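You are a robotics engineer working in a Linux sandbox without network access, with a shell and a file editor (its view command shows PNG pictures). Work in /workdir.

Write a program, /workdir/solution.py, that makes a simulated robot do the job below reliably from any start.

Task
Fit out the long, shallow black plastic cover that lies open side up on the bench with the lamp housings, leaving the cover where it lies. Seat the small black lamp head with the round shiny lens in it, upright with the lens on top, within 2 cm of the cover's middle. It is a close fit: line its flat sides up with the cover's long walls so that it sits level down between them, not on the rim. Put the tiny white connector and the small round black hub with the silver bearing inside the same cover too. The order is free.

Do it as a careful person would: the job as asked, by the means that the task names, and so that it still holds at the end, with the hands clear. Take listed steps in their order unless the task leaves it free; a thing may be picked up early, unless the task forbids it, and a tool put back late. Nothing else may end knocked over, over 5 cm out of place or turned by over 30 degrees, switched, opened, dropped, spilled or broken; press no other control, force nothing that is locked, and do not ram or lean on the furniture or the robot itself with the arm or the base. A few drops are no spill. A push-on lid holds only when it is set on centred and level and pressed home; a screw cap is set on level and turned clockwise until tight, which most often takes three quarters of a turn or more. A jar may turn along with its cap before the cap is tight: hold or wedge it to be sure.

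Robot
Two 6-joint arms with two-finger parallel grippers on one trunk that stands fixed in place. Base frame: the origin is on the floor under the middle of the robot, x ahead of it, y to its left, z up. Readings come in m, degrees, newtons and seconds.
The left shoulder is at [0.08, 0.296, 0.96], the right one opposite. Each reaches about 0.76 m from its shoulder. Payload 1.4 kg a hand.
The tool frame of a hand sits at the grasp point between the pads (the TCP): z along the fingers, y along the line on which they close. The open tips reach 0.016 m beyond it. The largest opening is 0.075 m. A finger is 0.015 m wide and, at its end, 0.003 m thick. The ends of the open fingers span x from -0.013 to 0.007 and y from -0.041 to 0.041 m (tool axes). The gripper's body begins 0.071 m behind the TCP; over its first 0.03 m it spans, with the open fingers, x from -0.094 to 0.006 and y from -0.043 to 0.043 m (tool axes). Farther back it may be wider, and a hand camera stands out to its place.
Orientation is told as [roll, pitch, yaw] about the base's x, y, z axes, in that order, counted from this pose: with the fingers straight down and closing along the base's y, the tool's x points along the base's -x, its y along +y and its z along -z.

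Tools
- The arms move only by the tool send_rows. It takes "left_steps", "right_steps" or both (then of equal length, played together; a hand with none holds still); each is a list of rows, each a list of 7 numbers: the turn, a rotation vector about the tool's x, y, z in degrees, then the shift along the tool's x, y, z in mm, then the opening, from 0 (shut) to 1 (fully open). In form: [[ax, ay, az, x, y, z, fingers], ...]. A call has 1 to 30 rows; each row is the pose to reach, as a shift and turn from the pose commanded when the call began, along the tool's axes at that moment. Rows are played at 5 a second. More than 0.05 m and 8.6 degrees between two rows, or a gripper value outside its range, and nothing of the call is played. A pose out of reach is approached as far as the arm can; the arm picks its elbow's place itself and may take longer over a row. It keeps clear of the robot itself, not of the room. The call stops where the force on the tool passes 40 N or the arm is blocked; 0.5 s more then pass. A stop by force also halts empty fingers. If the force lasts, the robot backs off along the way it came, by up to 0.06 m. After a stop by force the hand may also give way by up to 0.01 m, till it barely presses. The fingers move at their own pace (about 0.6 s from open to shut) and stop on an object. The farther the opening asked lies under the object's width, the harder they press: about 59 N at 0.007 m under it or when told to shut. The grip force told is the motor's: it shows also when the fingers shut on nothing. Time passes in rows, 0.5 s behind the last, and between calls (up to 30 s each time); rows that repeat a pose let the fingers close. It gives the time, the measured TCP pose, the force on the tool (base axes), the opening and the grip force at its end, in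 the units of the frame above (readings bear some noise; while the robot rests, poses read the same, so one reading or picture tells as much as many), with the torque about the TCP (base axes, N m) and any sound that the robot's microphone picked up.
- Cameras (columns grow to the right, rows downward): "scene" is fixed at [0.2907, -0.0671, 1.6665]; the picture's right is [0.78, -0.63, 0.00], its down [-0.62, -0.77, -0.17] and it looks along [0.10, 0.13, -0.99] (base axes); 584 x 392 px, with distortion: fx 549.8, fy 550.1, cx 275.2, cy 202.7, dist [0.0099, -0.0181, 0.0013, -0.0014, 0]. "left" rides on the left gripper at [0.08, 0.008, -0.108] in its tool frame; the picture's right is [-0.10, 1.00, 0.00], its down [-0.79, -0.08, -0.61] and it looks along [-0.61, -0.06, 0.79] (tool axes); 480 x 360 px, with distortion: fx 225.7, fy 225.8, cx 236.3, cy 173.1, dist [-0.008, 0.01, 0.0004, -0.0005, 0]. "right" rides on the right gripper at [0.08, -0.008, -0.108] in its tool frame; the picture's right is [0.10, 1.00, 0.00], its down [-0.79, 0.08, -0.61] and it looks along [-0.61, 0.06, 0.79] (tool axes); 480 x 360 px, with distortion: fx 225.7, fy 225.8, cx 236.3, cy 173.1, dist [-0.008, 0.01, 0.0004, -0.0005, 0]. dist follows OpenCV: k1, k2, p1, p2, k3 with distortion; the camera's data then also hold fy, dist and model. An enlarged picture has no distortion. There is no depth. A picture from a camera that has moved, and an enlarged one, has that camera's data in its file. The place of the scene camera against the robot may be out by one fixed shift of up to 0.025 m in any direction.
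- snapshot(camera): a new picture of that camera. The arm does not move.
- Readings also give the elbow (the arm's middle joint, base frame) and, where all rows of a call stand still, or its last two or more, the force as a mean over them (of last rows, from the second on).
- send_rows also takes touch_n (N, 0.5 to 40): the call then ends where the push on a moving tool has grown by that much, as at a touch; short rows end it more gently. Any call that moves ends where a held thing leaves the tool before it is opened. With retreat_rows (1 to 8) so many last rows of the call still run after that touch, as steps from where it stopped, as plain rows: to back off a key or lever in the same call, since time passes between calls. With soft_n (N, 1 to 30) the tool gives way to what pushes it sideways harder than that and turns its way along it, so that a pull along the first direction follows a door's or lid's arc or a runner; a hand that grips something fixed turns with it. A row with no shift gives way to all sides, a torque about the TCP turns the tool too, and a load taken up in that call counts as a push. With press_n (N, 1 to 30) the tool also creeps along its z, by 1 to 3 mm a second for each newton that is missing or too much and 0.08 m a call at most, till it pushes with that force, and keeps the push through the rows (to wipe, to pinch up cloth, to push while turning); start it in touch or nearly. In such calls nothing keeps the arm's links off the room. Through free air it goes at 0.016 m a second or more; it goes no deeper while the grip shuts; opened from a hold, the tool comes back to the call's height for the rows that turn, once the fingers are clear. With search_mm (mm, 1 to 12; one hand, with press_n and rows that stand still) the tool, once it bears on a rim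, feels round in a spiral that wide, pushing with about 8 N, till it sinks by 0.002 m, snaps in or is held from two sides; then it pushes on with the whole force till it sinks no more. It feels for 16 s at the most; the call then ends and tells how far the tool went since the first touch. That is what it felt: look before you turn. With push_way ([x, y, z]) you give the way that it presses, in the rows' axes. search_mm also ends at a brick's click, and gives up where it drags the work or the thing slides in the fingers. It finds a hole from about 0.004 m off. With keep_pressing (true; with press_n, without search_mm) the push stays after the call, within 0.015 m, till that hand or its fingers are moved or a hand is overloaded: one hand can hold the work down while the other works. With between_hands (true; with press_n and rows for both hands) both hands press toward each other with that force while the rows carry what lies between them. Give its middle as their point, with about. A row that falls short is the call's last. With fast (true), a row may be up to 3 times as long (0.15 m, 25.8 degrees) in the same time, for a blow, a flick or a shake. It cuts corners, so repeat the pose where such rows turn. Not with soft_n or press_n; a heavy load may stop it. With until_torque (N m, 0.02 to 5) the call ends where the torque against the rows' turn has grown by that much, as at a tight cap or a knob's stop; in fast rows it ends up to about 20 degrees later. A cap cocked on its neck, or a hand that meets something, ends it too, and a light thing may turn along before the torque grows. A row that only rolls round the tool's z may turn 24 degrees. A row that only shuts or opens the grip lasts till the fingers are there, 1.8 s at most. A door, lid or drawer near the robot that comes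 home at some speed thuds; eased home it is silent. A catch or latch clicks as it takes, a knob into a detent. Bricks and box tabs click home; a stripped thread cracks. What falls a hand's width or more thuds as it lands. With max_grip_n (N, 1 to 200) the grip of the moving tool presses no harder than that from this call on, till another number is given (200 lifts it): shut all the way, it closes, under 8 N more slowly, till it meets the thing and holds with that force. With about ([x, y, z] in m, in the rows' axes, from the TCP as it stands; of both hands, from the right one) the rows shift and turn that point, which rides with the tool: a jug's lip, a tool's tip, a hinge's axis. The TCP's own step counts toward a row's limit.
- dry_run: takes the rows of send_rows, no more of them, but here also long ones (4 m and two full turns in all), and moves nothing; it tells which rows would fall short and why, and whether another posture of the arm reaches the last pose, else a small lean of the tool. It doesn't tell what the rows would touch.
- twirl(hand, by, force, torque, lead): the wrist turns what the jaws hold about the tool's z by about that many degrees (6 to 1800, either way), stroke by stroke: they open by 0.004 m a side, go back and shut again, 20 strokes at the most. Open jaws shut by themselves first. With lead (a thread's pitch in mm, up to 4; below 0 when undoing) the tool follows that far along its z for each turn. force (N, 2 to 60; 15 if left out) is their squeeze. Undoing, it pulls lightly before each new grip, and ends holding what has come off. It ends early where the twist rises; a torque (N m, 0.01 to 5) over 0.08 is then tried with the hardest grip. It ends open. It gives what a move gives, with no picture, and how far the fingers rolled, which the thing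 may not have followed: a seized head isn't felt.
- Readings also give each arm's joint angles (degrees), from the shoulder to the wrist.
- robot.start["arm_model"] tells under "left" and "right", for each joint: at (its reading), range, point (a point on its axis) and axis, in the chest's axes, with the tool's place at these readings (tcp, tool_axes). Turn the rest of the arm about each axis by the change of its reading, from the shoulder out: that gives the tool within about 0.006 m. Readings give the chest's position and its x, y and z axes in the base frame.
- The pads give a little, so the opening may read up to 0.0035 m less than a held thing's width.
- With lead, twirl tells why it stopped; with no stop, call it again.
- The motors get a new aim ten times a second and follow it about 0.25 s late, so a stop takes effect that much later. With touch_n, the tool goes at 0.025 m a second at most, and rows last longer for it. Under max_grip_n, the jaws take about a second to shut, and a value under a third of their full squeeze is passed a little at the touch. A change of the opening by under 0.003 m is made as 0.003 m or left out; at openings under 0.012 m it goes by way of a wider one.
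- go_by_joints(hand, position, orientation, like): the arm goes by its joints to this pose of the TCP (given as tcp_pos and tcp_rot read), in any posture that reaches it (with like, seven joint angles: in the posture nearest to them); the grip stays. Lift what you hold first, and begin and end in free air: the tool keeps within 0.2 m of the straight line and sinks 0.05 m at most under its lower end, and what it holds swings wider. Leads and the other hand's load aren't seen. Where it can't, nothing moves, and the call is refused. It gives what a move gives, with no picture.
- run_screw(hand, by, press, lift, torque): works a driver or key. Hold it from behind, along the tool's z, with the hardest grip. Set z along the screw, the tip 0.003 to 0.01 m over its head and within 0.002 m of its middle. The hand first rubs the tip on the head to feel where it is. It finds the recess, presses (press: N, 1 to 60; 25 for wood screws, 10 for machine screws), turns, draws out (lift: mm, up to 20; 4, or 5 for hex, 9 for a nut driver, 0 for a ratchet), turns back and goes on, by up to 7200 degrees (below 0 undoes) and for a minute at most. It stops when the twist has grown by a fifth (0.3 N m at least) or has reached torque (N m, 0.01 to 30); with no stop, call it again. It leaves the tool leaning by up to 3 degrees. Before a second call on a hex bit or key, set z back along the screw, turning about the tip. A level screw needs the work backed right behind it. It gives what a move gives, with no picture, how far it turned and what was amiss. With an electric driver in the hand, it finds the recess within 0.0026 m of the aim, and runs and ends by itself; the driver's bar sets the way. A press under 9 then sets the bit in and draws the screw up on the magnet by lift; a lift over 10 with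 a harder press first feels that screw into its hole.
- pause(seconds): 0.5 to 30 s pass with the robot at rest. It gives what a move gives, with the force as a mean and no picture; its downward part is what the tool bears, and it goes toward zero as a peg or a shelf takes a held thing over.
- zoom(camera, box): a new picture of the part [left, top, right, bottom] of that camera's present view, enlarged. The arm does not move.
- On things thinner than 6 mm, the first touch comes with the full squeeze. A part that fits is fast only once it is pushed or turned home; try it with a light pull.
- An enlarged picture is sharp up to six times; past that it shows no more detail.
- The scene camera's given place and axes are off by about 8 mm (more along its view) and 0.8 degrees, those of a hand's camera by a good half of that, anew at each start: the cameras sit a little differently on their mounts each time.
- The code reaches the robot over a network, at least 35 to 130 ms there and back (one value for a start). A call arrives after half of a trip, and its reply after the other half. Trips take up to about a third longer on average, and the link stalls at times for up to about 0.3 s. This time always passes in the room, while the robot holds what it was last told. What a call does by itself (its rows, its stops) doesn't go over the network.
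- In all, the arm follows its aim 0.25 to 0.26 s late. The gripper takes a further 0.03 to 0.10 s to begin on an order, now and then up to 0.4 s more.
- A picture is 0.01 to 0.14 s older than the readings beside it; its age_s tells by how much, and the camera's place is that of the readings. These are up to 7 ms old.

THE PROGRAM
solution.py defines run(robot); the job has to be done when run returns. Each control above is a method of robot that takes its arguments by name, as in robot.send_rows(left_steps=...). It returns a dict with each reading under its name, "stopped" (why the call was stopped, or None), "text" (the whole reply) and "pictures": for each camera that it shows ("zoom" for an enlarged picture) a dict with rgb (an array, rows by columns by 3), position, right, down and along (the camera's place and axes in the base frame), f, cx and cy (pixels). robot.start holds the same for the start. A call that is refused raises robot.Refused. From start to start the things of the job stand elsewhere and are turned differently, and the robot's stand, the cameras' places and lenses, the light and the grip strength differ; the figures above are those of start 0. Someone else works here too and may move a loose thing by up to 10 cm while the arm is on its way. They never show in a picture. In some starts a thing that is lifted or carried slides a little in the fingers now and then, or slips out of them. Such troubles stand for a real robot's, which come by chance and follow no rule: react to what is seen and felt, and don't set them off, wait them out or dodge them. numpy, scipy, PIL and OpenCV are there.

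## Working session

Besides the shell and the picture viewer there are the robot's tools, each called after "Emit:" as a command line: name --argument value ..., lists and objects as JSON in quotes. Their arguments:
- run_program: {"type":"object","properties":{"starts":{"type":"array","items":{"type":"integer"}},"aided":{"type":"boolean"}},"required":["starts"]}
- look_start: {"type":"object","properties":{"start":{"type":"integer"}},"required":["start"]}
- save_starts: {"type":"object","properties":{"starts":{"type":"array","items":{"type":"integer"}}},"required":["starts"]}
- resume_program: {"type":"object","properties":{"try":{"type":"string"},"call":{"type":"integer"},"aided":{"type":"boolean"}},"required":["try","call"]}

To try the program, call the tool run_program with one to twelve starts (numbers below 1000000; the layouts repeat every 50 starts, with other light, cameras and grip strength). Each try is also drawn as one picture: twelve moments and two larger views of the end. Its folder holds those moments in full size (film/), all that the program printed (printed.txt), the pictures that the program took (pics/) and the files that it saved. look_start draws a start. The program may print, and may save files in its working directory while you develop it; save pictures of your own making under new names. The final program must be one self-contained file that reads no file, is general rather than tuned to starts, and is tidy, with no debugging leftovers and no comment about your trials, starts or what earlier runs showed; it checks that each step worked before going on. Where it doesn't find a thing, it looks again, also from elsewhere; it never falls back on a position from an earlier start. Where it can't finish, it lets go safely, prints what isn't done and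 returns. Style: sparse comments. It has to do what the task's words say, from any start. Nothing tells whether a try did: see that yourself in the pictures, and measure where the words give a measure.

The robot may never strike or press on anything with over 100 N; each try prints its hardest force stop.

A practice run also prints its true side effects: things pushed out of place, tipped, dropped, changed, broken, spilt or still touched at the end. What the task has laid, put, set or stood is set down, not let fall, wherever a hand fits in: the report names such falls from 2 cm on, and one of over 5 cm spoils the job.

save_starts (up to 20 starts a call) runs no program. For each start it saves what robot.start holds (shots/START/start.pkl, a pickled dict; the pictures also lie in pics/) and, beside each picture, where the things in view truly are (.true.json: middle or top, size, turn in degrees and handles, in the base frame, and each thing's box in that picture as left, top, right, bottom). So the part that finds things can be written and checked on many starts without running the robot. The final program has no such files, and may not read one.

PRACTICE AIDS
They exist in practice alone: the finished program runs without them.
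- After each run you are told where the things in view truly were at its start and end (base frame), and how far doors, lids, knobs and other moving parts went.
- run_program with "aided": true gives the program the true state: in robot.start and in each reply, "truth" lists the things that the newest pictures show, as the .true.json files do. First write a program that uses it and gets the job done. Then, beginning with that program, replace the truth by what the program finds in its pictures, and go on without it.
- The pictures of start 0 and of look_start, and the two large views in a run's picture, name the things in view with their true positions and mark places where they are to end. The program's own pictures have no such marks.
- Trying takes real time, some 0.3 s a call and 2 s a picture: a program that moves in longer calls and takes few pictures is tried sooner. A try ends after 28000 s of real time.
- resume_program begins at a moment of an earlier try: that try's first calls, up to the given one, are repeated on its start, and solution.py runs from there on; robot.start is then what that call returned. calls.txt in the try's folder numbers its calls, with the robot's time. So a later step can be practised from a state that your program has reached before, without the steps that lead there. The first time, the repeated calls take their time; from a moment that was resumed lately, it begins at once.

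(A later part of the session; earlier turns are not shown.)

View /workdir/v/m1.png

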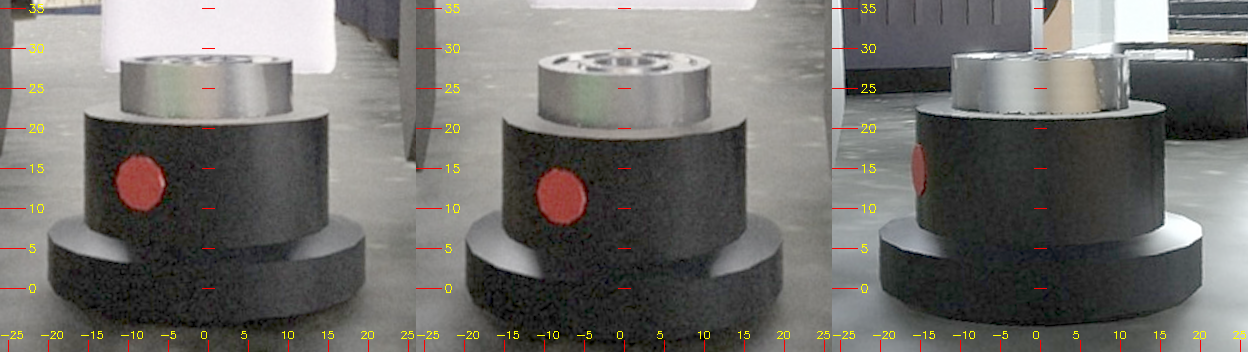

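```bash
cd /workdir; wc -l src/*; cat src/a_geometry.py src/b_shapes.py src/c_vision.py
```

```text
  172 src/a_geometry.py
   99 src/b_shapes.py
  312 src/c_vision.py
  144 src/d_bench.py
  166 src/e_arm.py
  114 src/f_scene.py
  180 src/g_plan.py
  271 src/h_job.py
   98 src/z_debug.py
 1556 total
"""Seats the lamp head in the open cover and puts the hub and the connector in beside it.

The scene camera maps the bench and finds the parts. A hand camera finds its own true
pose in that map from the bench's speckle, and steers the hand by what it sees.
"""
from collections import namedtuple
from contextlib import contextmanager
from functools import cached_property

import cv2
import numpy as np
from scipy.spatial import ConvexHull
from scipy.spatial.transform import Rotation

MM = 0.001
DEG = np.pi / 180
BENCH = 0.75
FLOOR, RIB, RING, RIM = 3 * MM, 13 * MM, 17 * MM, 22 * MM
FULL_OPENING = 75 * MM
SIDE = {"left": 1, "right": -1}


class Setback(Exception):
    """A step did not go as planned: look again and plan anew."""


# ---------------------------------------------------------------- geometry

def pose(rotation=None, position=(0, 0, 0)):
    T = np.eye(4)
    if rotation is not None:
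        T[:3, :3] = rotation
    T[:3, 3] = position
    return T


def turn(vector):
    return Rotation.from_rotvec(vector).as_matrix()


def turn_between(A, B):
    """Rotation vector from pose A to pose B, in base axes."""
    return Rotation.from_matrix(B[:3, :3] @ A[:3, :3].T).as_rotvec()


def inverse(T):
    return np.linalg.inv(T)


def apply(T, points):
    return np.asarray(points) @ T[:3, :3].T + T[:3, 3]


def shifted(T, shift):
    return pose(T[:3, :3], T[:3, 3] + shift)


def raised(T, height):
    return shifted(T, (0, 0, height))


def nudged(T, twists):
    """T turned about its own origin and shifted by each twist (turn, shift), in base axes."""
    twists = np.asarray(twists)
    out = np.tile(np.eye(4), twists.shape[:-1] + (1, 1))
    out[..., :3, :3] = turn(twists[..., :3]) @ T[:3, :3]
    out[..., :3, 3] = T[:3, 3] + twists[..., 3:]
    return out


def between(A, B, share):
    return nudged(A, share * np.r_[turn_between(A, B), B[:3, 3] - A[:3, 3]])


def upright(x, y, yaw, z=BENCH):
    return pose(turn([0, 0, yaw]), (x, y, z))


def yaw_of(T):
    return np.arctan2(T[1, 0] - T[0, 1], T[0, 0] + T[1, 1])


def tilt_of(T):
    return np.arccos(np.clip(T[2, 2], -1, 1))


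def wrapped(angle, period=2 * np.pi):
    return (angle + period / 2) % period - period / 2


def distance(A, B):
    return np.linalg.norm(A[:3, 3] - B[:3, 3])


def first(pair):
    return pair[0]


def second(pair):
    return pair[1]


def skew(v):
    return np.cross(np.eye(3), v)


def spread(tilt=0.0, yaw=0.0, across=0.0, height=0.0):
    """Covariance of a twist, from standard deviations in degrees and mm."""
    return np.diag(np.square([tilt * DEG, tilt * DEG, yaw * DEG, across * MM, across * MM, height * MM]))


def recentred(cov, arm):
    """The same uncertainty told about a point that lies `arm` away."""
    A = np.eye(6)
    A[3:, :3] = -skew(arm)
    return A @ cov @ A.T


FINGERS_DOWN = np.diag([-1.0, 1.0, -1.0])


def tool_pose(position, heading, lean, roll=0.0):
    """The fingers point down, leaning by `lean` toward `heading`, and close across that."""
    return pose(Rotation.from_euler("xyz", [roll, -lean, heading]).as_matrix() @ FINGERS_DOWN, position)


def angles_of(T):
    return Rotation.from_matrix(T[:3, :3] @ FINGERS_DOWN).as_euler("xyz")


# ---------------------------------------------------------------- arm kinematics

SHOULDER_OFFSET, UPPER_ARM, FOREARM, WRIST = 0.02, 0.264, 0.2522, 0.074
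TCP_FROM_WRIST = np.array([0.044, 0.0, 0.1663])


def arm_base(hand):
    return np.array([0.06, 0.3 * SIDE[hand], 0.96])


def joints_for(hand, T):
    """Azimuth, shoulder, elbow, wrist pitch, swing and roll for a tool pose, and the arm's span."""
    wrist = T[:3, 3] - T[:3, :3] @ TCP_FROM_WRIST - arm_base(hand)
    azimuth = np.arctan2(wrist[1], wrist[0])
    local = turn([0, 0, -azimuth]) @ T[:3, :3] @ FINGERS_DOWN
    pitch, swing, roll = Rotation.from_matrix(local).as_euler("YXZ")
    out = np.hypot(wrist[0], wrist[1]) - SHOULDER_OFFSET + WRIST * np.sin(pitch)
    up = wrist[2] + WRIST * np.cos(pitch)
    span = np.hypot(out, up)
    at_shoulder = np.arccos(np.clip((UPPER_ARM**2 + span**2 - FOREARM**2) / (2 * UPPER_ARM * span), -1, 1))
    at_elbow = np.arccos(np.clip((UPPER_ARM**2 + FOREARM**2 - span**2) / (2 * UPPER_ARM * FOREARM), -1, 1))
    shoulder, elbow = np.arctan2(up, out) + at_shoulder, np.pi - at_elbow
    return np.array([azimuth, shoulder, elbow, pitch + shoulder - elbow, swing, roll]), span


def pose_for(hand, joints):
    azimuth, shoulder, elbow, bend, swing, roll = joints
    pitch = bend - shoulder + elbow
    out = UPPER_ARM * np.cos(shoulder) + FOREARM * np.cos(shoulder - elbow) - WRIST * np.sin(pitch)
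    up = UPPER_ARM * np.sin(shoulder) + FOREARM * np.sin(shoulder - elbow) - WRIST * np.cos(pitch)
    about = turn([0, 0, azimuth])
    R = about @ Rotation.from_euler("YXZ", [pitch, swing, roll]).as_matrix() @ FINGERS_DOWN
    return pose(R, arm_base(hand) + about @ [out + SHOULDER_OFFSET, 0, up] + R @ TCP_FROM_WRIST)


def strain(hand, T):
    """0 for an easy posture, 1 at the edge of what the arm does well, more beyond it."""
    (_, _, elbow, bend, swing, roll), span = joints_for(hand, T)
    return max(0.0, (span - 0.46) / 0.04, (elbow / DEG - 135) / 18, (bend / DEG + 4) / 12,
               (abs(swing) / DEG - 35) / 30, (abs(roll) / DEG - 60) / 48)


# ---------------------------------------------------------------- shapes (in mm)

def circle(radius, x=0.0, n=16):
    a = np.arange(n) * 2 * np.pi / n
    return np.c_[x + radius * np.cos(a), radius * np.sin(a)]


def oblong(half_x, half_y, corner=0.0, n=2, x=0.0):
    """A rectangle whose corners are cut (n = 2) or rounded (n > 2)."""
    quarters = enumerate([(1, 1), (-1, 1), (-1, -1), (1, -1)])
    return np.array([(x + sx * (half_x - corner) + corner * np.cos(a), sy * (half_y - corner) + corner * np.sin(a))
                     for k, (sx, sy) in quarters for a in (k + np.linspace(0, 1, n)) * np.pi / 2])


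def at_height(outline, z):
    return np.c_[outline, np.full(len(outline), z)]


def loop(outline, z, sign=0):
    """Edges round an outline; the sign is 1 where the inside is lighter, -1 where it is darker."""
    points = at_height(outline, z)
    return [(a, b, sign) for a, b in zip(points, np.roll(points, -1, 0))]


def uprights(outline, low, high):
    return [(a, b, 0) for a, b in zip(at_height(outline, low), at_height(outline, high))]


def prism(outline, low, high):
    return np.r_[at_height(outline, low), at_height(outline, high)]


class Shape:
    """Edges to match in a picture, and convex solids that hide what lies behind them."""

    def __init__(self, edges, solids, piece=14, white=False):
        self.white = white
        cut = []
        for a, b, sign in edges:
            if np.linalg.norm(b - a) > 0.5:
                points = np.linspace(a, b, max(1, round(np.linalg.norm(b - a) / piece)) + 1) * MM
                cut += [((p, q), sign) for p, q in zip(points, points[1:])]
        self.edges = np.array([edge for edge, _ in cut])
        self.signs = np.array([sign for _, sign in cut])
        self.solids = [points * MM for points in solids]
        self.faces = [np.unique(ConvexHull(points).equations.round(6), axis=0) for points in self.solids]

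    def hides(self, T, points, eye):
        points, eye = apply(inverse(T), points), apply(inverse(T), eye)
        rays = (eye - points) / np.linalg.norm(eye - points, axis=1, keepdims=True)
        hidden = np.zeros(len(points), bool)
        for faces in self.faces:
            rate = rays @ faces[:, :3].T + 1e-12
            meet = -(points @ faces[:, :3].T + faces[:, 3] + 0.2 * MM) / rate
            hidden |= np.where(rate < 0, meet, 0).max(1) < np.where(rate > 0, meet, np.inf).min(1)
        return hidden


def cover_shape():
    outer, inner = oblong(100, 35, 21, 4), oblong(97, 32, 18, 4)
    ring, post, rib = circle(20, 60), circle(4.8, -70, 8), oblong(50, 1, x=-15)
    edges = (loop(outer, 21.3) + loop(oblong(97.5, 32.5, 18.5, 4), 21.7, -1) + loop(ring, 17, 1)
             + loop(circle(16, 60), 17, -1) + loop(post, 18, 1) + loop(rib, 13, 1))
    walls = [prism(np.array([outer[k], outer[k - 1], inner[k - 1], inner[k]]), 0, 20.5) for k in range(len(outer))]
    return Shape(edges, walls + [prism(ring, 0, 17), prism(post, 0, 18)])


def lamp_shape():
    body, bezel = oblong(27.8, 27.8, 4.8), circle(25, n=20)
    edges = (loop(body, 4) + loop(body, 45) + uprights(body, 4, 45) + loop(bezel, 56)
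             + loop(circle(20.6, n=20), 51.5, 1))
    return Shape(edges, [np.r_[prism(body, 0, 45), at_height(oblong(24, 24, 4), 51)]])


def hub_shape():
    flange, body, bearing = circle(20), circle(15.3), circle(11)
    edges = loop(flange, 0, -1) + loop(flange, 7.7) + loop(body, 22) + loop(bearing, 28.7, 1) * 3
    return Shape(edges, [prism(flange, 0, 7.7), prism(body, 0, 22), prism(bearing, 0, 28.7)])


def connector_shape():
    return Shape([], [prism(oblong(8.5, 6), 0, 6)])


def hand_shape(opening):
    edges, solids = [], []
    for side in (-1, 1):
        def point(thickness, z, x=6.0):
            return np.array([x, side * (opening / MM / 2 + thickness), z])
        outline = [point(0.3, -14), point(0, 15.5), point(1.8, 15.5), point(6.2, -10.8), point(23.2, -52.8)]
        edges += [(a, b, 0) for a, b in zip(outline, outline[1:])] + [(outline[1], outline[2], 0)] * 3
        solids.append(np.array(outline + [point(0, -53), point(0, 15.5, -3), point(0, -53, -75), point(23, -53, -75)]))
    return Shape(edges, solids + [prism(oblong(50, opening / MM / 2 + 30, x=-44), -100, -53)], piece=9)


SHAPES = {"cover": cover_shape(), "lamp": lamp_shape(), "hub": hub_shape(), "connector": connector_shape()}
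CONNECTOR_ON_SIDE = prism(oblong(8.5, 3), 0, 12) * MM


# ---------------------------------------------------------------- pictures

def blurred(image, sigma):
    return cv2.GaussianBlur(image, (0, 0), sigma)


def disc(radius):
    return cv2.getStructuringElement(cv2.MORPH_ELLIPSE, (2 * int(radius) + 1,) * 2)


class View:
    """A picture without distortion, and the pose of the camera that took it."""

    def __init__(self, rgb, f, centre, T, times=1):
        self.rgb, self.f, self.centre, self.T = rgb.astype(np.float32), f, np.asarray(centre), T
        self.size, self.times = rgb.shape[1::-1], times
        self.light = np.log(self.rgb @ np.full(3, 1 / 3, np.float32) + 8)
        self.doubt = spread()
        self.slopes = {}

    @classmethod
    def of(cls, picture):
        axes = Rotation.from_matrix(np.c_[picture["right"], picture["down"], picture["along"]]).as_matrix()
        rgb, f, cx, cy = picture["rgb"], picture["f"], picture["cx"] - 0.5, picture["cy"] - 0.5
        if "dist" in picture:
            lens, ideal = (np.array([[f, 0, cx], [0, fy, cy], [0, 0, 1]]) for fy in (picture.get("fy", f), f))
            maps = cv2.initUndistortRectifyMap(lens, np.array(picture["dist"], float), None, ideal,
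                                               rgb.shape[1::-1], cv2.CV_32FC1)
            rgb = cv2.remap(rgb, *maps, cv2.INTER_CUBIC, borderMode=cv2.BORDER_REPLICATE)
        return cls(rgb, f, (cx, cy), pose(axes, picture["position"]))

    @property
    def eye(self):
        return self.T[:3, 3]

    def project(self, points):
        local = apply(inverse(self.T), points)
        return local[..., :2] / np.maximum(local[..., 2:], 0.01) * self.f + self.centre

    def shows(self, points, margin=2):
        pixels = self.project(points)
        return np.all((pixels > margin) & (pixels < np.subtract(self.size, 1 + margin)), axis=-1)

    def rays(self, pixels):
        return np.insert((pixels - self.centre) / self.f, 2, 1, axis=-1) @ self.T[:3, :3].T

    def on_level(self, pixels, z):
        rays = self.rays(pixels)
        return self.eye + rays * (z - self.eye[2]) / np.minimum(rays[..., 2:], -1e-3)

    def homography(self, z):
        """From (x, y) on the level plane at height z to pixels."""
        back = inverse(self.T)[:3]
        lens = np.array([[self.f, 0, self.centre[0]], [0, self.f, self.centre[1]], [0, 0, 1]])
        return lens @ np.c_[back[:, 0], back[:, 1], back[:, 2] * z + back[:, 3]]

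    @cached_property
    def whiteness(self):
        """Like the light, but less for what is yellowish, such as the bench's wood."""
        red, _, blue = cv2.split(np.log(self.rgb + 8))
        return blue - 2.5 * np.maximum(red - blue, 0)

    def slope(self, sigma, white):
        sigma = 0.7 * 1.5 ** int(np.clip(round(np.log(sigma / 0.7) / np.log(1.5)), 0, 6))
        if (sigma, white) not in self.slopes:
            soft = blurred(self.whiteness if white else self.light, sigma)
            parts = [cv2.Sobel(soft, -1, *order, scale=sigma / 8) for order in ((1, 0), (0, 1))]
            self.slopes[sigma, white] = cv2.merge(parts)
        return self.slopes[sigma, white]

    def silhouette(self, shape, T):
        mask = np.zeros(self.size[::-1], np.uint8)
        for solid in shape.solids:
            cv2.fillConvexPoly(mask, cv2.convexHull(self.project(apply(T, solid)).round().astype(np.int32)), 1)
        return mask


def tints(rgb):
    """How much more blue than yellow, and more green than red, a colour is."""
    red, green, blue = cv2.split(np.log(rgb + 8))
    return blue - (red + green) / 2, green - red


def snapshot(robot, camera):
    return View.of(robot.snapshot(camera=camera)["pictures"][camera])


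def zoom(robot, camera, box):
    return View.of(robot.zoom(camera=camera, box=[int(v) for v in box])["pictures"]["zoom"])


def close_up(robot, camera, view, shape, T, margin):
    """An enlarged picture of a thing that `view` shows, or the view itself if there is no gain."""
    pixels = view.project(apply(T, np.concatenate(shape.solids)))
    pad = margin * view.f / distance(view.T, T)
    ends = np.array([pixels.min(0) - pad, pixels.max(0) + pad]) / view.times
    size = np.array(view.size) / view.times
    half = np.maximum((ends[1] - ends[0]) / size, 1 / 6).max() * size / 2
    if half[0] > 0.48 * size[0]:
        return view
    middle = np.clip(ends.mean(0), half, size - half)
    near = zoom(robot, camera, [*(middle - half), *(middle + half)])
    near.T, near.doubt = view.T, view.doubt
    return near


def stitched(whole, tiles, times):
    """One sharp picture from enlarged parts, each brought to the exposure of the whole."""
    size, f, centre = np.multiply(whole.size, times), whole.f * times, (whole.centre + 0.5) * times - 0.5
    coarse = cv2.resize(whole.rgb, size)
    total, weight = coarse * 1e-3, np.full(size[::-1], 1e-3, np.float32)
    for tile in tiles:
        scale = f / tile.f
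        corner = centre - scale * tile.centre
        low = np.maximum(corner, 0).astype(int)
        high = np.minimum(corner + scale * np.array(tile.size), size).astype(int)
        region = np.s_[low[1]:high[1], low[0]:high[0]]
        inset = cv2.distanceTransform(np.pad(np.ones(np.subtract(tile.size[::-1], 4), np.uint8), 2), cv2.DIST_L2, 3)
        part, share = (cv2.warpAffine(image, np.c_[scale * np.eye(2), corner - low], high - low)
                       for image in (tile.rgb, inset))
        usable = (share > 2) & (part[..., 1] < 200) & (coarse[region][..., 1] < 200)
        gain = (coarse[region][..., 1][usable].sum() + 1) / (part[..., 1][usable].sum() + 1)
        total[region] += np.where(part > 245, np.maximum(part * gain, coarse[region]), part * gain) * share[..., None]
        weight[region] += share
    return View(total / weight[..., None], f, centre, whole.T, times)


def mosaic(robot, camera, times):
    whole = snapshot(robot, camera)
    size = np.array(whole.size)
    part = size * 1.07 / times
    corners = [(size - part) * (i, j) / (times - 1) for j in range(times) for i in range(times)]
    return stitched(whole, [zoom(robot, camera, [*corner, *(corner + part)]) for corner in corners], times)


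class Raster:
    """A top-down grid over the space in front of the robot."""

    def __init__(self, cell):
        self.cell, self.origin = cell, np.array([0.16, -0.5])
        self.size = (round(0.8 / cell), round(1.2 / cell))
        self.to_metres = np.array([[cell, 0, self.origin[0]], [0, cell, self.origin[1]], [0, 0, 1]])

    def index(self, points):
        return (np.asarray(points)[..., :2] - self.origin) / self.cell

    def position(self, index):
        return self.origin + np.asarray(index) * self.cell

    def read(self, image, points):
        index = np.clip(self.index(points).round().astype(int), 0, np.subtract(self.size, 1))
        return image[index[..., 1], index[..., 0]]

    def rectify(self, view, image, z, outside=None):
        border = {"borderMode": cv2.BORDER_REPLICATE} if outside is None else {"borderValue": outside}
        return cv2.warpPerspective(image, view.homography(z) @ self.to_metres, self.size,
                                   flags=cv2.INTER_LINEAR | cv2.WARP_INVERSE_MAP, **border)

    def smooth(self, view, image, z):
        pixels_per_cell = self.cell * view.f / (view.eye[2] - z)
        return self.rectify(view, blurred(image, max(0.5, 0.4 * pixels_per_cell)), z)

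    def seen(self, view, z):
        return self.project(view, np.ones(view.size[::-1], np.uint8), z)

    def project(self, view, mask, z):
        """The cells at height z that fall on a picture's mask."""
        u, v = np.arange(view.size[0]), np.arange(view.size[1])[:, None]
        right, down, along = view.T[2, :3]
        falling = (u - view.centre[0]) * right + (v - view.centre[1]) * down + view.f * along < -0.1 * view.f
        return self.rectify(view, (mask & falling).astype(np.uint8), z, outside=0) > 0

    def outline(self, T, outline):
        mask = np.zeros(self.size[::-1], np.uint8)
        corners = self.index(apply(T, at_height(outline, 0) * MM))
        return cv2.fillConvexPoly(mask, corners.round().astype(np.int32), 1) > 0


FINE, COARSE = Raster(0.8 * MM), Raster(2 * MM)


# ---------------------------------------------------------------- matching shapes

def light_outline(view, corners, T):
    """The edges of a convex white thing as this view sees them: its silhouette."""
    order = cv2.convexHull(view.project(apply(T, corners)).astype(np.float32), clockwise=True, returnPoints=False)
    points = corners[order.ravel()] / MM
    return Shape([(a, b, 1) for a, b in zip(points, np.roll(points, -1, 0))], [], piece=3, white=True)


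def visible_edges(view, shape, T, others=()):
    middles = apply(T, shape.edges.mean(1))
    visible = view.shows(middles, 5)
    for other, where in [(shape, T), *others]:
        visible &= ~other.hides(where, middles, view.eye)
    return visible


def edge_scores(view, shape, visible, poses, blur):
    """For each pose, how clearly the picture shows the shape's edges there (up to 1)."""
    edges, signs = shape.edges[visible], shape.signs[visible]
    lengths = np.linalg.norm(edges[:, 1] - edges[:, 0], axis=1)
    local = (inverse(view.T) @ poses)[:, :3].astype(np.float32)
    x, y, z = (local @ np.insert(edges.reshape(-1, 3), 3, 1, axis=1).T.astype(np.float32)).transpose(1, 0, 2)
    u, v = x / z * float(view.f) + float(view.centre[0]), y / z * float(view.f) + float(view.centre[1])
    run_u, run_v = u[:, 1::2] - u[:, ::2], v[:, 1::2] - v[:, ::2]
    slope = view.slope(blur * view.f / np.linalg.norm(poses[0, :3, 3] - view.eye), shape.white)
    found = sum(cv2.remap(slope, u[:, ::2] + share * run_u, v[:, ::2] + share * run_v, cv2.INTER_LINEAR)
                for share in (0.1, 0.3, 0.5, 0.7, 0.9)) / 5
    across = (found[..., 0] * run_v - found[..., 1] * run_u) / (np.hypot(run_u, run_v) + 1e-6)
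    contrast = np.where(signs == 0, np.abs(across), across * signs)
    return (contrast / (np.abs(contrast) + (0.15 if shape.white else 0.04))) @ lengths / (lengths.sum() + 1e-9)


def search(score, T, cov, trust=150):
    """The likeliest pose near T and its score, by sampling that narrows down from the covariance."""
    random = np.random.default_rng(0)
    values, axes = np.linalg.eigh(cov)
    basis = (axes * np.sqrt(np.abs(values)))[:, values > 1e-10]
    best, scatter = np.zeros(basis.shape[1]), np.eye(basis.shape[1]) * 1.5
    for count, blur in [(300, 1.5), (150, 1.5), (150, 1.0), (100, 1.0), (80, 1.0), (80, 0.7)] + [(60, 0.7)] * 4:
        trials = np.r_[[best], random.multivariate_normal(best, scatter, count * len(best))]
        scores = score(nudged(T, trials @ basis.T), blur * MM)
        order = np.argsort(0.5 * np.square(trials).sum(1) - trust * scores)
        best, elite = trials[order[0]], trials[order[:6 * len(best)]]
        scatter = (elite - best).T @ (elite - best) / len(elite) + 0.05 * scatter
    return nudged(T, basis @ best), scores[order[0]]


def match(view, shape, T, cov, others):
    visible = visible_edges(view, shape, T, others)
    if visible.sum() < 10:
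        return T, 0.0
    return search(lambda poses, blur: edge_scores(view, shape, visible, poses, blur), T, cov)


def fit(view, name, T, cov, others=()):
    """The thing's pose in the view, and its score; 0 where too little of it shows."""
    if name != "connector":
        return match(view, SHAPES[name], T, cov, others)
    flat = match(view, light_outline(view, SHAPES[name].solids[0], T), T, cov, others)
    if flat[1] > 0.6:
        return flat
    T, score = match(view, light_outline(view, CONNECTOR_ON_SIDE, T), T, cov, others)
    return max(flat, (T, score - 0.05), key=second)


# ---------------------------------------------------------------- finding things

def peaks(image, count, radius):
    image = image.astype(np.float32)
    for _ in range(count):
        _, value, _, where = cv2.minMaxLoc(image)
        if value <= 0:
            return
        yield where
        cv2.circle(image, where, int(radius), 0, -1)


def mean_over(image, mask):
    return cv2.filter2D(image, -1, mask.astype(np.float32) / mask.sum())


def light_discs(view, z, radius, area):
    """Places where a light disc of that radius lies in a dark ring."""
    x, y = np.mgrid[-16:17, -16:17] * COARSE.cell
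    r, angle = np.hypot(x, y), np.arctan2(x, y)
    light = COARSE.smooth(view, view.light, z)
    sectors = [abs(wrapped(angle - k * np.pi / 2)) < np.pi / 4 for k in range(4)]
    steps = [mean_over(light, sector & (r < radius - MM) & (r > radius / 3))
             - mean_over(light, sector & (abs(r - radius - 4 * MM) < 2 * MM)) for sector in sectors]
    return [COARSE.position(p) for p in peaks((np.mean(steps, 0) + np.min(steps, 0)) * area, 3, 10)]


def white_specks(view, area):
    """Places where a white thing about a centimetre wide lies on something darker."""
    white = cv2.morphologyEx(FINE.smooth(view, np.exp(view.whiteness), BENCH + 5 * MM), cv2.MORPH_CLOSE, disc(2))
    small, large = (cv2.morphologyEx(white, cv2.MORPH_OPEN, disc(radius)) for radius in (4, 11))
    standing_out = blurred(cv2.resize(small - large, COARSE.size, interpolation=cv2.INTER_AREA), 2)
    return [COARSE.position(p) for p in peaks(standing_out * area, 3, 8)]


def bluish_oblongs(view, half_x, half_y, area, band=12 * MM):
    """Places and turns at which an oblong is bluer than a band on each of its sides."""
    blueness = tints(COARSE.smooth(view, view.rgb, BENCH + 15 * MM))[0]
    image = blurred(np.clip(blueness - np.median(blueness[area]), 0, 0.1), 1)[::2, ::2]
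    cell = 2 * COARSE.cell
    reach = int(np.hypot(half_x + band, half_y + band) / cell)
    y, x = np.mgrid[-reach:reach + 1, -reach:reach + 1] * cell
    yaws, scores = np.arange(48) * np.pi / 48, []
    for yaw in yaws:
        u, v = x * np.cos(yaw) + y * np.sin(yaw), y * np.cos(yaw) - x * np.sin(yaw)
        inside = (abs(u) < half_x) & (abs(v) < half_y)
        around = (abs(u) < half_x + band) & (abs(v) < half_y + band) & ~inside
        sides = np.array([mean_over(image, around & side) for side in (u > half_x, u < -half_x, v > half_y, v < -half_y)])
        scores.append(mean_over(image, inside) - (sides.mean(0) + sides.max(0)) / 2)
    best = np.argmax(scores, 0)
    return [(COARSE.position(2 * np.array(p)), yaws[best[p[1], p[0]]])
            for p in peaks(np.max(scores, 0) * area[::2, ::2], 3, half_y / cell)]


def guesses(view, name, area):
    """Rough poses at which the thing may lie."""
    if name == "cover":
        return [upright(*xy, yaw + flip) for xy, yaw in bluish_oblongs(view, 99 * MM, 35 * MM, area) for flip in (0, np.pi)]
    if name == "connector":
        return [upright(*xy, yaw * DEG) for xy in white_specks(view, area) for yaw in range(0, 180, 30)]
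    if name == "hub":
        return [upright(*xy, 0) for xy in light_discs(view, BENCH + 29 * MM, 11 * MM, area)]
    return [upright(*xy, yaw * DEG) for xy in light_discs(view, BENCH + 52 * MM, 20.6 * MM, area) for yaw in (0, 30, 60)]
```

```bash
cd /workdir; cat src/d_bench.py src/e_arm.py src/f_scene.py
```

```text
# ---------------------------------------------------------------- the bench

def grown(mask, radius):
    return cv2.dilate(mask.astype(np.uint8), disc(radius)) > 0


def shrunk(mask, radius):
    return ~grown(~mask, radius)


def blobs(mask):
    """The connected parts of a mask, largest first."""
    count, labels, stats, _ = cv2.connectedComponentsWithStats(mask.astype(np.uint8), connectivity=4)
    return [labels == k + 1 for k in np.argsort(-stats[1:, cv2.CC_STAT_AREA])[:min(count - 1, 8)]]


def hull(mask):
    points = cv2.findNonZero(mask.astype(np.uint8))
    return cv2.fillConvexPoly(np.zeros(mask.shape, np.uint8), cv2.convexHull(points), 1) > 0


def gaps_to(mask):
    return cv2.distanceTransform((~mask).astype(np.uint8), cv2.DIST_L2, 5).clip(0, 500) * COARSE.cell


class Bench:
    """The mat as the scene camera shows it: its extent, its speckle and what stands on it."""

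    def __init__(self, view):
        light = FINE.smooth(view, view.light, BENCH)
        self.speckle = light - blurred(light, 16)
        grain = cv2.resize(np.abs(blurred(light, 1.3) - blurred(light, 5)), COARSE.size, interpolation=cv2.INTER_AREA)
        grainy = cv2.medianBlur((grain > 0.012).astype(np.uint8), 13) > 0
        self.seen = shrunk(COARSE.seen(view, BENCH), 1)
        colour = blurred(COARSE.smooth(view, view.rgb, BENCH), 1.2)
        channels = [*tints(colour), np.log(colour.mean(2) + 8)]
        dark = channels[2] < np.percentile(channels[2][self.seen & grainy], 60)
        blue, green, light = (c - np.median(c[self.seen & grainy & dark]) for c in channels)
        plain = (abs(blue) < 0.1) & (abs(green) < 0.07) & (light < 0.8) & self.seen
        mats = blobs(shrunk(plain & grainy, 5))
        if not mats:
            raise Setback("the bench's mat is not in view")
        self.mat = hull(grown(mats[0], 7) & plain)
        self.coloured = grown(shrunk(((abs(blue) > 0.2) | (abs(green) > 0.15)) & self.mat & self.seen, 2), 3)
        self.usable = self.mat & self.seen

    def leave_out(self, mask):
        self.usable = shrunk(self.mat & self.seen & ~self.coloured & ~mask, 1)

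    def render(self, view):
        """The speckle as this view should show it, and where that is known."""
        big = np.array([[3, 0, 1], [0, 3, 1], [0, 0, 1]]) @ view.homography(BENCH)
        picture = cv2.warpPerspective(self.speckle, big @ FINE.to_metres, (3 * view.size[0], 3 * view.size[1]))
        known = cv2.warpPerspective(self.usable.astype(np.uint8), view.homography(BENCH) @ COARSE.to_metres, view.size)
        pixels = np.stack(np.meshgrid(*map(np.arange, view.size)), -1)
        steep = (pixels - view.centre) @ view.T[2, :2] / view.f + view.T[2, 2] < -0.2
        return cv2.resize(picture, view.size, interpolation=cv2.INTER_AREA), (known > 0) & steep


def detail(image, mask):
    weight = mask.astype(np.float32)
    fine, broad = (blurred(image * weight, sigma) / (blurred(weight, sigma) + 1e-3) for sigma in (1.0, 5.0))
    return (fine - broad) * weight


def matched_patches(view, bench, hidden, reach, half=14):
    """Points of the mat, and the pixels at which the view shows them."""
    expected, known = bench.render(view)
    known &= ~hidden
    expected, picture = detail(expected, known), detail(view.light, known if reach < 12 else ~hidden)
    picture = np.pad(picture, reach)
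    filled = cv2.blur(known.astype(np.float32), (2 * half + 1,) * 2)[half:-half:10, half:-half:10] > 0.7
    spots = np.argwhere(filled) * 10 + half
    here, there = [], []
    for y, x in spots[::1 + len(spots) // 200]:
        window = picture[y - half:y + half + 1 + 2 * reach, x - half:x + half + 1 + 2 * reach]
        match = cv2.matchTemplate(window, expected[y - half:y + half + 1, x - half:x + half + 1], cv2.TM_CCOEFF_NORMED)
        _, top, _, (i, j) = cv2.minMaxLoc(match)
        if top > 0.55 and 0 < min(i, j) and max(i, j) < 2 * reach:
            before, after = match[[j, j - 1], [i - 1, i]], match[[j, j + 1], [i + 1, i]]
            here.append((x, y))
            there.append(np.array([x + i, y + j]) - reach + (before - after) / (2 * (before + after - 2 * top) - 1e-9))
    return view.on_level(np.reshape(here, (-1, 2)), BENCH), np.reshape(there, (-1, 2))


def locate(view, bench, hidden):
    """Corrects the view's pose and doubt by the mat's speckle. Tells whether that worked."""
    prior, doubt, twist = view.T, view.doubt, np.zeros(6)
    stiffness, random = np.linalg.inv(doubt), np.random.default_rng(0)
    unsure = np.sqrt(doubt[:3, :3].trace() + doubt[3:, 3:].trace() / 0.2**2) * view.f
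    for reach in ((50, 16, 6, 4) if unsure > 16 else (26, 8, 4) if unsure > 6 else (11, 4)):
        points, pixels = matched_patches(view, bench, hidden, reach)
        if len(points) < 12:
            break
        noise = max(1.0, reach / 14)
        now = view.project(points)
        moved = [apply(inverse(T), points) for T in nudged(prior, twist + 1e-5 * np.eye(6))]
        slopes = np.stack([p[:, :2] / p[:, 2:] * view.f + view.centre - now for p in moved], -1) / 1e-5
        wanted = pixels - now + slopes @ twist

        def solve(chosen, noise=noise, slopes=slopes, wanted=wanted):
            J, r = slopes[chosen].reshape(-1, 6) / noise, wanted[chosen].ravel() / noise
            cov = np.linalg.inv(J.T @ J + stiffness)
            x = cov @ J.T @ r
            return x, cov, np.linalg.norm(slopes @ x - wanted, axis=1) < 1.5 * noise

        agree = max((solve(random.choice(len(points), 4))[2] for _ in range(150 if reach > 6 else 20)), key=np.sum)
        for _ in range(3):
            twist, cov, agree = solve(agree)
        if agree.sum() < max(12, 0.25 * len(points)):
            break
        view.T = nudged(prior, twist)
    else:
        view.doubt = cov + spread(tilt=0.15, yaw=0.15, across=0.3, height=0.3)
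        return True
    view.T = prior
    return False


class Housings:
    """Where the tall dark-blue lamp housings stand, or may stand unseen behind one."""

    def __init__(self):
        self.blue, self.clear = (np.zeros(COARSE.size[::-1], bool) for _ in range(2))

    @property
    def mask(self):
        return self.blue & ~self.clear

    def add(self, view, bench, hidden):
        size = np.array(view.size) // view.times
        blueness = blurred(tints(cv2.resize(view.rgb, size, interpolation=cv2.INTER_AREA))[0], 1.2)
        on_mat = COARSE.seen(view, BENCH) & bench.usable
        blueness -= np.median(COARSE.rectify(view, cv2.resize(blueness, view.size), BENCH)[on_mat]) if on_mat.any() else 0
        free = ~cv2.resize(hidden.astype(np.uint8), size).astype(bool)
        shapes = np.zeros(size[::-1], bool)
        for blob in blobs(shrunk((blueness > 0.14) & free, 2)):
            if (blueness[blob] > 0.22).sum() > 100:
                shapes |= hull(grown(blob, 3))
        shapes = cv2.resize(shapes.astype(np.uint8), view.size) > 0
        self.blue |= COARSE.project(view, shapes, BENCH + 5 * MM)
        self.clear |= shrunk(COARSE.project(view, ~shapes & ~hidden, BENCH + 5 * MM), 2)


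# ---------------------------------------------------------------- the arms

BRISK, SLOW, GENTLE = 28 * MM, 14 * MM, 5 * MM
# Height of the fingertips on a part, its width, the jaws' opening while it is held (at least),
# before it is taken and after it is let go, and their force.
Grip = namedtuple("Grip", "tips width least opening release force")
GRIPS = {"lamp": Grip(26 * MM, 56 * MM, 40 * MM, 75 * MM, 68 * MM, 40),
         "hub": Grip(12 * MM, 31 * MM, 17 * MM, 52 * MM, 44 * MM, 30),
         "connector": Grip(0.0, 12 * MM, 3 * MM, 24 * MM, 20 * MM, 10)}


def steps_along(path, pace, angle=6 * DEG):
    for A, B in zip(path, path[1:]):
        count = int(max(distance(A, B) / pace, np.linalg.norm(turn_between(A, B)) / angle)) + 1
        yield from (between(A, B, k / count) for k in range(1, count + 1))


class Arm:
    """Moves one hand to poses in the bench's map, whatever its motors read."""

    def __init__(self, robot, hand):
        self.robot, self.hand = robot, hand
        self.take_reading(robot.start)
        self.command = self.read
        self.mount = inverse(self.read) @ View.of(robot.start["pictures"][hand]).T
        self.twist, self.offset = np.eye(3), np.zeros(3)
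        self.doubt = spread(tilt=3.5, yaw=3.5, across=14, height=12)
        # Each joint's command must lead by its sag, and by its friction in the way that it moves.
        self.sag, self.way = np.zeros(6), np.zeros(6)
        self.friction = np.array([0.2, 0.8, 0.35, 0.18, 0.18, 0.18]) * DEG
        self.jaws = 1.0
        self.load = self.grip = None

    def take_reading(self, reply):
        roll, pitch, yaw = np.radians(reply[self.hand + "_tcp_rot"])
        self.read = tool_pose(reply[self.hand + "_tcp_pos"], yaw, -pitch, roll)
        self.opening = reply[self.hand + "_opening"]

    @property
    def pose(self):
        return pose(self.read[:3, :3] @ self.twist, self.read[:3, 3] + self.offset)

    def as_read(self, T):
        return pose(T[:3, :3] @ self.twist.T, T[:3, 3] - self.offset)

    def joints(self, T):
        return joints_for(self.hand, T)[0]

    def strain(self, T):
        return strain(self.hand, self.as_read(T))

    def station(self, azimuth, heading=0.0, lean=25 * DEG):
        """A pose high above everything on the bench."""
        position = arm_base(self.hand) + [0.3 * np.cos(azimuth), 0.3 * np.sin(azimuth), 0.06]
        return tool_pose(position, azimuth + heading, lean)

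    def azimuth_of(self, T):
        x, y, _ = T[:3, 3] - arm_base(self.hand)
        return np.arctan2(y, x)

    def send(self, commands, **options):
        for first in range(0, len(commands), 30):
            batch = commands[first:first + 30]
            moves = [inverse(self.command) @ T for T in batch]
            rows = [[*Rotation.from_matrix(M[:3, :3]).as_rotvec(degrees=True).tolist(), *(M[:3, 3] / MM).tolist(),
                     float(self.jaws)] for M in moves]
            before = self.read
            reply = self.robot.send_rows(**{self.hand + "_steps": rows}, **options)
            self.take_reading(reply)
            way, angle = distance(before, self.read) / MM, np.linalg.norm(turn_between(before, self.read)) / DEG
            slip, drift = 0.2 + way / 200 + angle / 40, 1 + way / 30 + angle / 15
            self.doubt = self.doubt + spread(tilt=slip, yaw=slip, across=drift, height=0.7 * drift)
            self.command = self.read if reply["stopped"] else batch[-1]
            self.check_grip()
            if reply["stopped"]:
                raise Setback(f"the {self.hand} arm stopped: {reply['stopped']}")

    def check_grip(self):
        if self.load and self.opening < GRIPS[self.load].least:
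            lost, self.load = self.load, None
            raise Setback(f"the {lost} is not in the hand")

    def follow(self, path, pace=SLOW, free=True):
        """Runs through the poses. Moves in free air also teach the joints' sag and friction."""
        start = anchor = self.joints(self.read)
        lead, commands = self.joints(self.command) - start, [self.command]
        for T in steps_along([self.read] + [self.as_read(T) for T in path], pace):
            q = self.joints(T)
            moving = abs(q - anchor) > 0.08 * DEG
            self.way, anchor = np.where(moving, np.sign(q - anchor), self.way), np.where(moving, q, anchor)
            lead = np.where(moving, self.sag + self.way * self.friction, lead)
            commands.append(pose_for(self.hand, q + lead))
        self.send(list(steps_along(commands, 48 * MM, 8 * DEG)) + commands[-1:])
        if free:
            short = np.clip(q - self.joints(self.read), -0.8 * DEG, 0.8 * DEG) * (abs(anchor - start) > 0.5 * DEG)
            self.sag += 0.4 * short
            self.friction[:2] = np.clip(self.friction + 0.15 * self.way * short, 0.1 * DEG, 1.2 * DEG)[:2]

    def trim(self, point, shift):
        """Moves a point of the hand a little sideways by the wrist alone, which sticks least."""
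        q = self.joints(self.command)
        here, *there = (apply(pose_for(self.hand, q + 1e-3 * dq), point)[:2] for dq in [0, *np.eye(6)[3:5]])
        step = np.r_[0, 0, 0, np.linalg.solve(np.transpose(there - here) / 1e-3, shift[:2]), 0]
        way = np.where(abs(step) > 0.1 * DEG, np.sign(step), self.way)
        self.send([pose_for(self.hand, q + step + (way - self.way) * self.friction)] * 2)
        self.way = way

    def relax(self):
        """Stops pressing on whatever the hand touches, without moving."""
        self.way = np.zeros(6)
        self.send([pose_for(self.hand, self.joints(self.read) + self.sag)] * 2)

    def set_jaws(self, opening, **options):
        self.jaws = np.clip(opening / FULL_OPENING, 0, 1)
        self.send([self.command] * 5, **options)

    def swing_to(self, azimuth):
        here = self.azimuth_of(self.pose)
        count = int(abs(azimuth - here) / (15 * DEG)) + 2
        self.follow([self.station(a) for a in np.linspace(here, azimuth, count)], BRISK)

    def park(self):
        """From a pose that is clear of the things, out of the scene camera's way."""
        aside = SIDE[self.hand] * 45 * DEG
        self.swing_to(aside)
        self.command = self.as_read(self.station(aside))
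        reply = self.robot.go_by_joints(hand=self.hand, position=self.command[:3, 3].tolist(),
                                        orientation=np.degrees(angles_of(self.command)).tolist())
        self.take_reading(reply)

    def calibrate(self):
        """Finds how the camera sits on the hand from how it sees the fingers."""
        shots = []
        for opening in (0.0, FULL_OPENING / 2, FULL_OPENING):
            self.set_jaws(opening)
            view, shape = zoom(self.robot, self.hand, [125, 115, 355, 287]), hand_shape(self.opening)
            view.T = self.mount
            shots.append((view, shape, view.shows(shape.edges.mean(1), 5)))
        hand, score = search(lambda poses, blur: np.mean([edge_scores(*shot, poses, blur) for shot in shots], 0),
                             pose(), spread(tilt=0.2, yaw=0.2, across=4.5, height=4.5), trust=300)
        self.mount = inverse(hand) @ self.mount
        return score

    def in_the_way(self):
        parts = [(hand_shape(self.opening), self.pose)]
        return parts + [(SHAPES[self.load], self.pose @ self.grip)] if self.load else parts

    def hidden_in(self, view, things=()):
        """The pixels of a hand picture that show the hand, its load or one of the things."""
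        return grown(sum(view.silhouette(*part) for part in [*self.in_the_way(), *things]) > 0, 5)

    def look(self, bench, things):
        """A hand picture with its true pose; that pose also corrects the hand's own."""
        view = snapshot(self.robot, self.hand)
        view.T = self.pose @ self.mount
        arm = view.eye - self.pose[:3, 3]
        view.doubt = recentred(self.doubt, arm)
        if locate(view, bench, self.hidden_in(view, things)):
            self.correct(view.T @ inverse(self.mount))
            self.doubt = recentred(view.doubt, -arm)
        return view

    def correct(self, T):
        self.twist, self.offset = self.read[:3, :3].T @ T[:3, :3], T[:3, 3] - self.read[:3, 3]


# ---------------------------------------------------------------- the scene

PARTS = ("connector", "hub", "lamp")
HEIGHT = {"connector": 6 * MM, "hub": 29 * MM, "lamp": 56 * MM}
ROUGHLY = {"cover": spread(yaw=2, across=3), "lamp": spread(yaw=10, across=2),
           "hub": spread(across=2), "connector": spread(yaw=12, across=1.5)}
NEARLY = {"cover": spread(yaw=1, across=2), "lamp": spread(yaw=2, across=2),
          "hub": spread(across=2), "connector": spread(yaw=4, across=1.5, height=1)}
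CONVINCING = {"cover": 0.5, "lamp": 0.5, "hub": 0.42, "connector": 0.4}
LEVEL_IN_COVER = {"connector": FLOOR, "hub": RIB, "lamp": RIB}


def askew(name, tilt, height):
    """The uncertainty of a thing that may lie tilted, while the place of its top is known."""
    return recentred(spread(tilt=tilt, height=height), np.array([0, 0, -HEIGHT[name]]))


class Scene:
    """What lies where, in the scene camera's map."""

    def __init__(self, robot):
        self.robot, self.things, self.housings = robot, {}, Housings()
        self.bench = self.camera_rise = None

    def shapes(self, but=None):
        return [(SHAPES[name], T) for name, T in self.things.items() if name != but]

    def in_cover(self, T):
        return inverse(self.things["cover"]) @ T

    def is_inside(self, T):
        return "cover" in self.things and np.all(abs(self.in_cover(T)[:2, 3]) < (95 * MM, 30 * MM))

    def is_done(self, name):
        if name not in self.things or not self.is_inside(self.things[name]):
            return False
        T = self.in_cover(self.things[name])
        x, y, z = T[:3, 3]
        if name == "lamp":
            lens = apply(T, (0, 0, HEIGHT[name]))
            square = abs(wrapped(yaw_of(T), np.pi / 2)) < 7 * DEG
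            return abs(lens[0]) < 17 * MM and abs(lens[1]) < 9 * MM and z < 18 * MM and tilt_of(T) < 6 * DEG and square
        # Until the lamp head is in, the others have to leave room for it.
        lamp_is_in = "lamp" in self.things and self.is_inside(self.things["lamp"])
        if name == "hub":
            return z < 21 * MM and (lamp_is_in or not -38 * MM < x < 54 * MM)
        return z < 15 * MM and (lamp_is_in or abs(y) > 11 * MM or not -34 * MM < x < 48 * MM)

    def is_loose(self, name):
        """Whether a part lies in or on the cover, where it need not be level."""
        return name != "cover" and "cover" in self.things and np.all(
            abs(self.in_cover(self.things[name])[:2, 3]) < np.add((100 * MM, 35 * MM), GRIPS[name].width / 2 - 3 * MM))

    def leeway(self, name):
        """How far a thing may be from where it was last seen."""
        return NEARLY[name] + askew(name, 2, 1.5) if self.is_loose(name) else NEARLY[name]

    def track(self, view, name):
        """Looks for a thing where it was last."""
        T = self.things[name]
        if not self.is_loose(name):
            T = upright(*T[:2, 3], yaw_of(T))
        T, score = fit(view, name, T, self.leeway(name), self.shapes(but=name))
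        if score > CONVINCING[name]:
            self.things[name] = T
        elif not (name in PARTS and self.is_done(name) and self.is_screened(view, name)):
            del self.things[name]

    def find(self, view, name, hidden=()):
        """Looks for a thing all over the bench."""
        area = grown(self.bench.mat, 35 if name == "cover" else 15) | (grown(self.bench.mat, 70) & ~self.bench.seen)
        area &= COARSE.seen(view, BENCH)
        if name != "cover":
            for shape, T in [*self.shapes(but="cover"), *hidden]:
                area &= ~grown(COARSE.project(view, view.silhouette(shape, T) > 0, BENCH + HEIGHT[name]), 1)
        found = []
        for T in guesses(view, name, area):
            cov, ray = ROUGHLY[name], np.r_[0, 0, 0, (T[:3, 3] - view.eye) / (view.eye[2] - BENCH)]
            if self.camera_rise is None:
                cov = cov + np.outer(ray, ray) * (20 * MM) ** 2
            elif name != "cover" and self.is_inside(T):
                T, cov = shifted(T, -ray[3:] * LEVEL_IN_COVER[name]), cov + askew(name, 10, 2)
            found.append(fit(view, name, T, cov, [*self.shapes(), *hidden]))
        T, score = max(found, key=second, default=(None, 0.0))
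        if score > CONVINCING[name]:
            self.things[name] = T

    def missing(self):
        return [name for name in SHAPES if name not in self.things]

    def survey(self):
        view = mosaic(self.robot, "scene", 3)
        if self.camera_rise is None:
            # The cover's known size tells how high the camera truly hangs.
            self.bench = Bench(view)
            self.find(view, "cover")
            self.camera_rise = BENCH - self.things["cover"][2, 3] if self.things else 0.0
        view.T = raised(view.T, self.camera_rise)
        self.bench = Bench(view)
        for name in SHAPES:
            if name in self.things:
                self.track(view, name)
        for name in self.missing():
            self.find(view, name)
        covered = sum((view.silhouette(*part) for part in self.shapes()), np.zeros(view.size[::-1], np.uint8))
        self.bench.leave_out(grown(COARSE.project(view, covered > 0, BENCH), 2))
        self.housings.add(view, self.bench, covered > 0)

    def is_screened(self, view, name):
        corners = apply(self.things[name], SHAPES[name].solids[-1])
        hidden = [shape.hides(T, corners, view.eye) for shape, T in self.shapes(but=name)]
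        return np.any(hidden) or not view.shows(corners).all()
```

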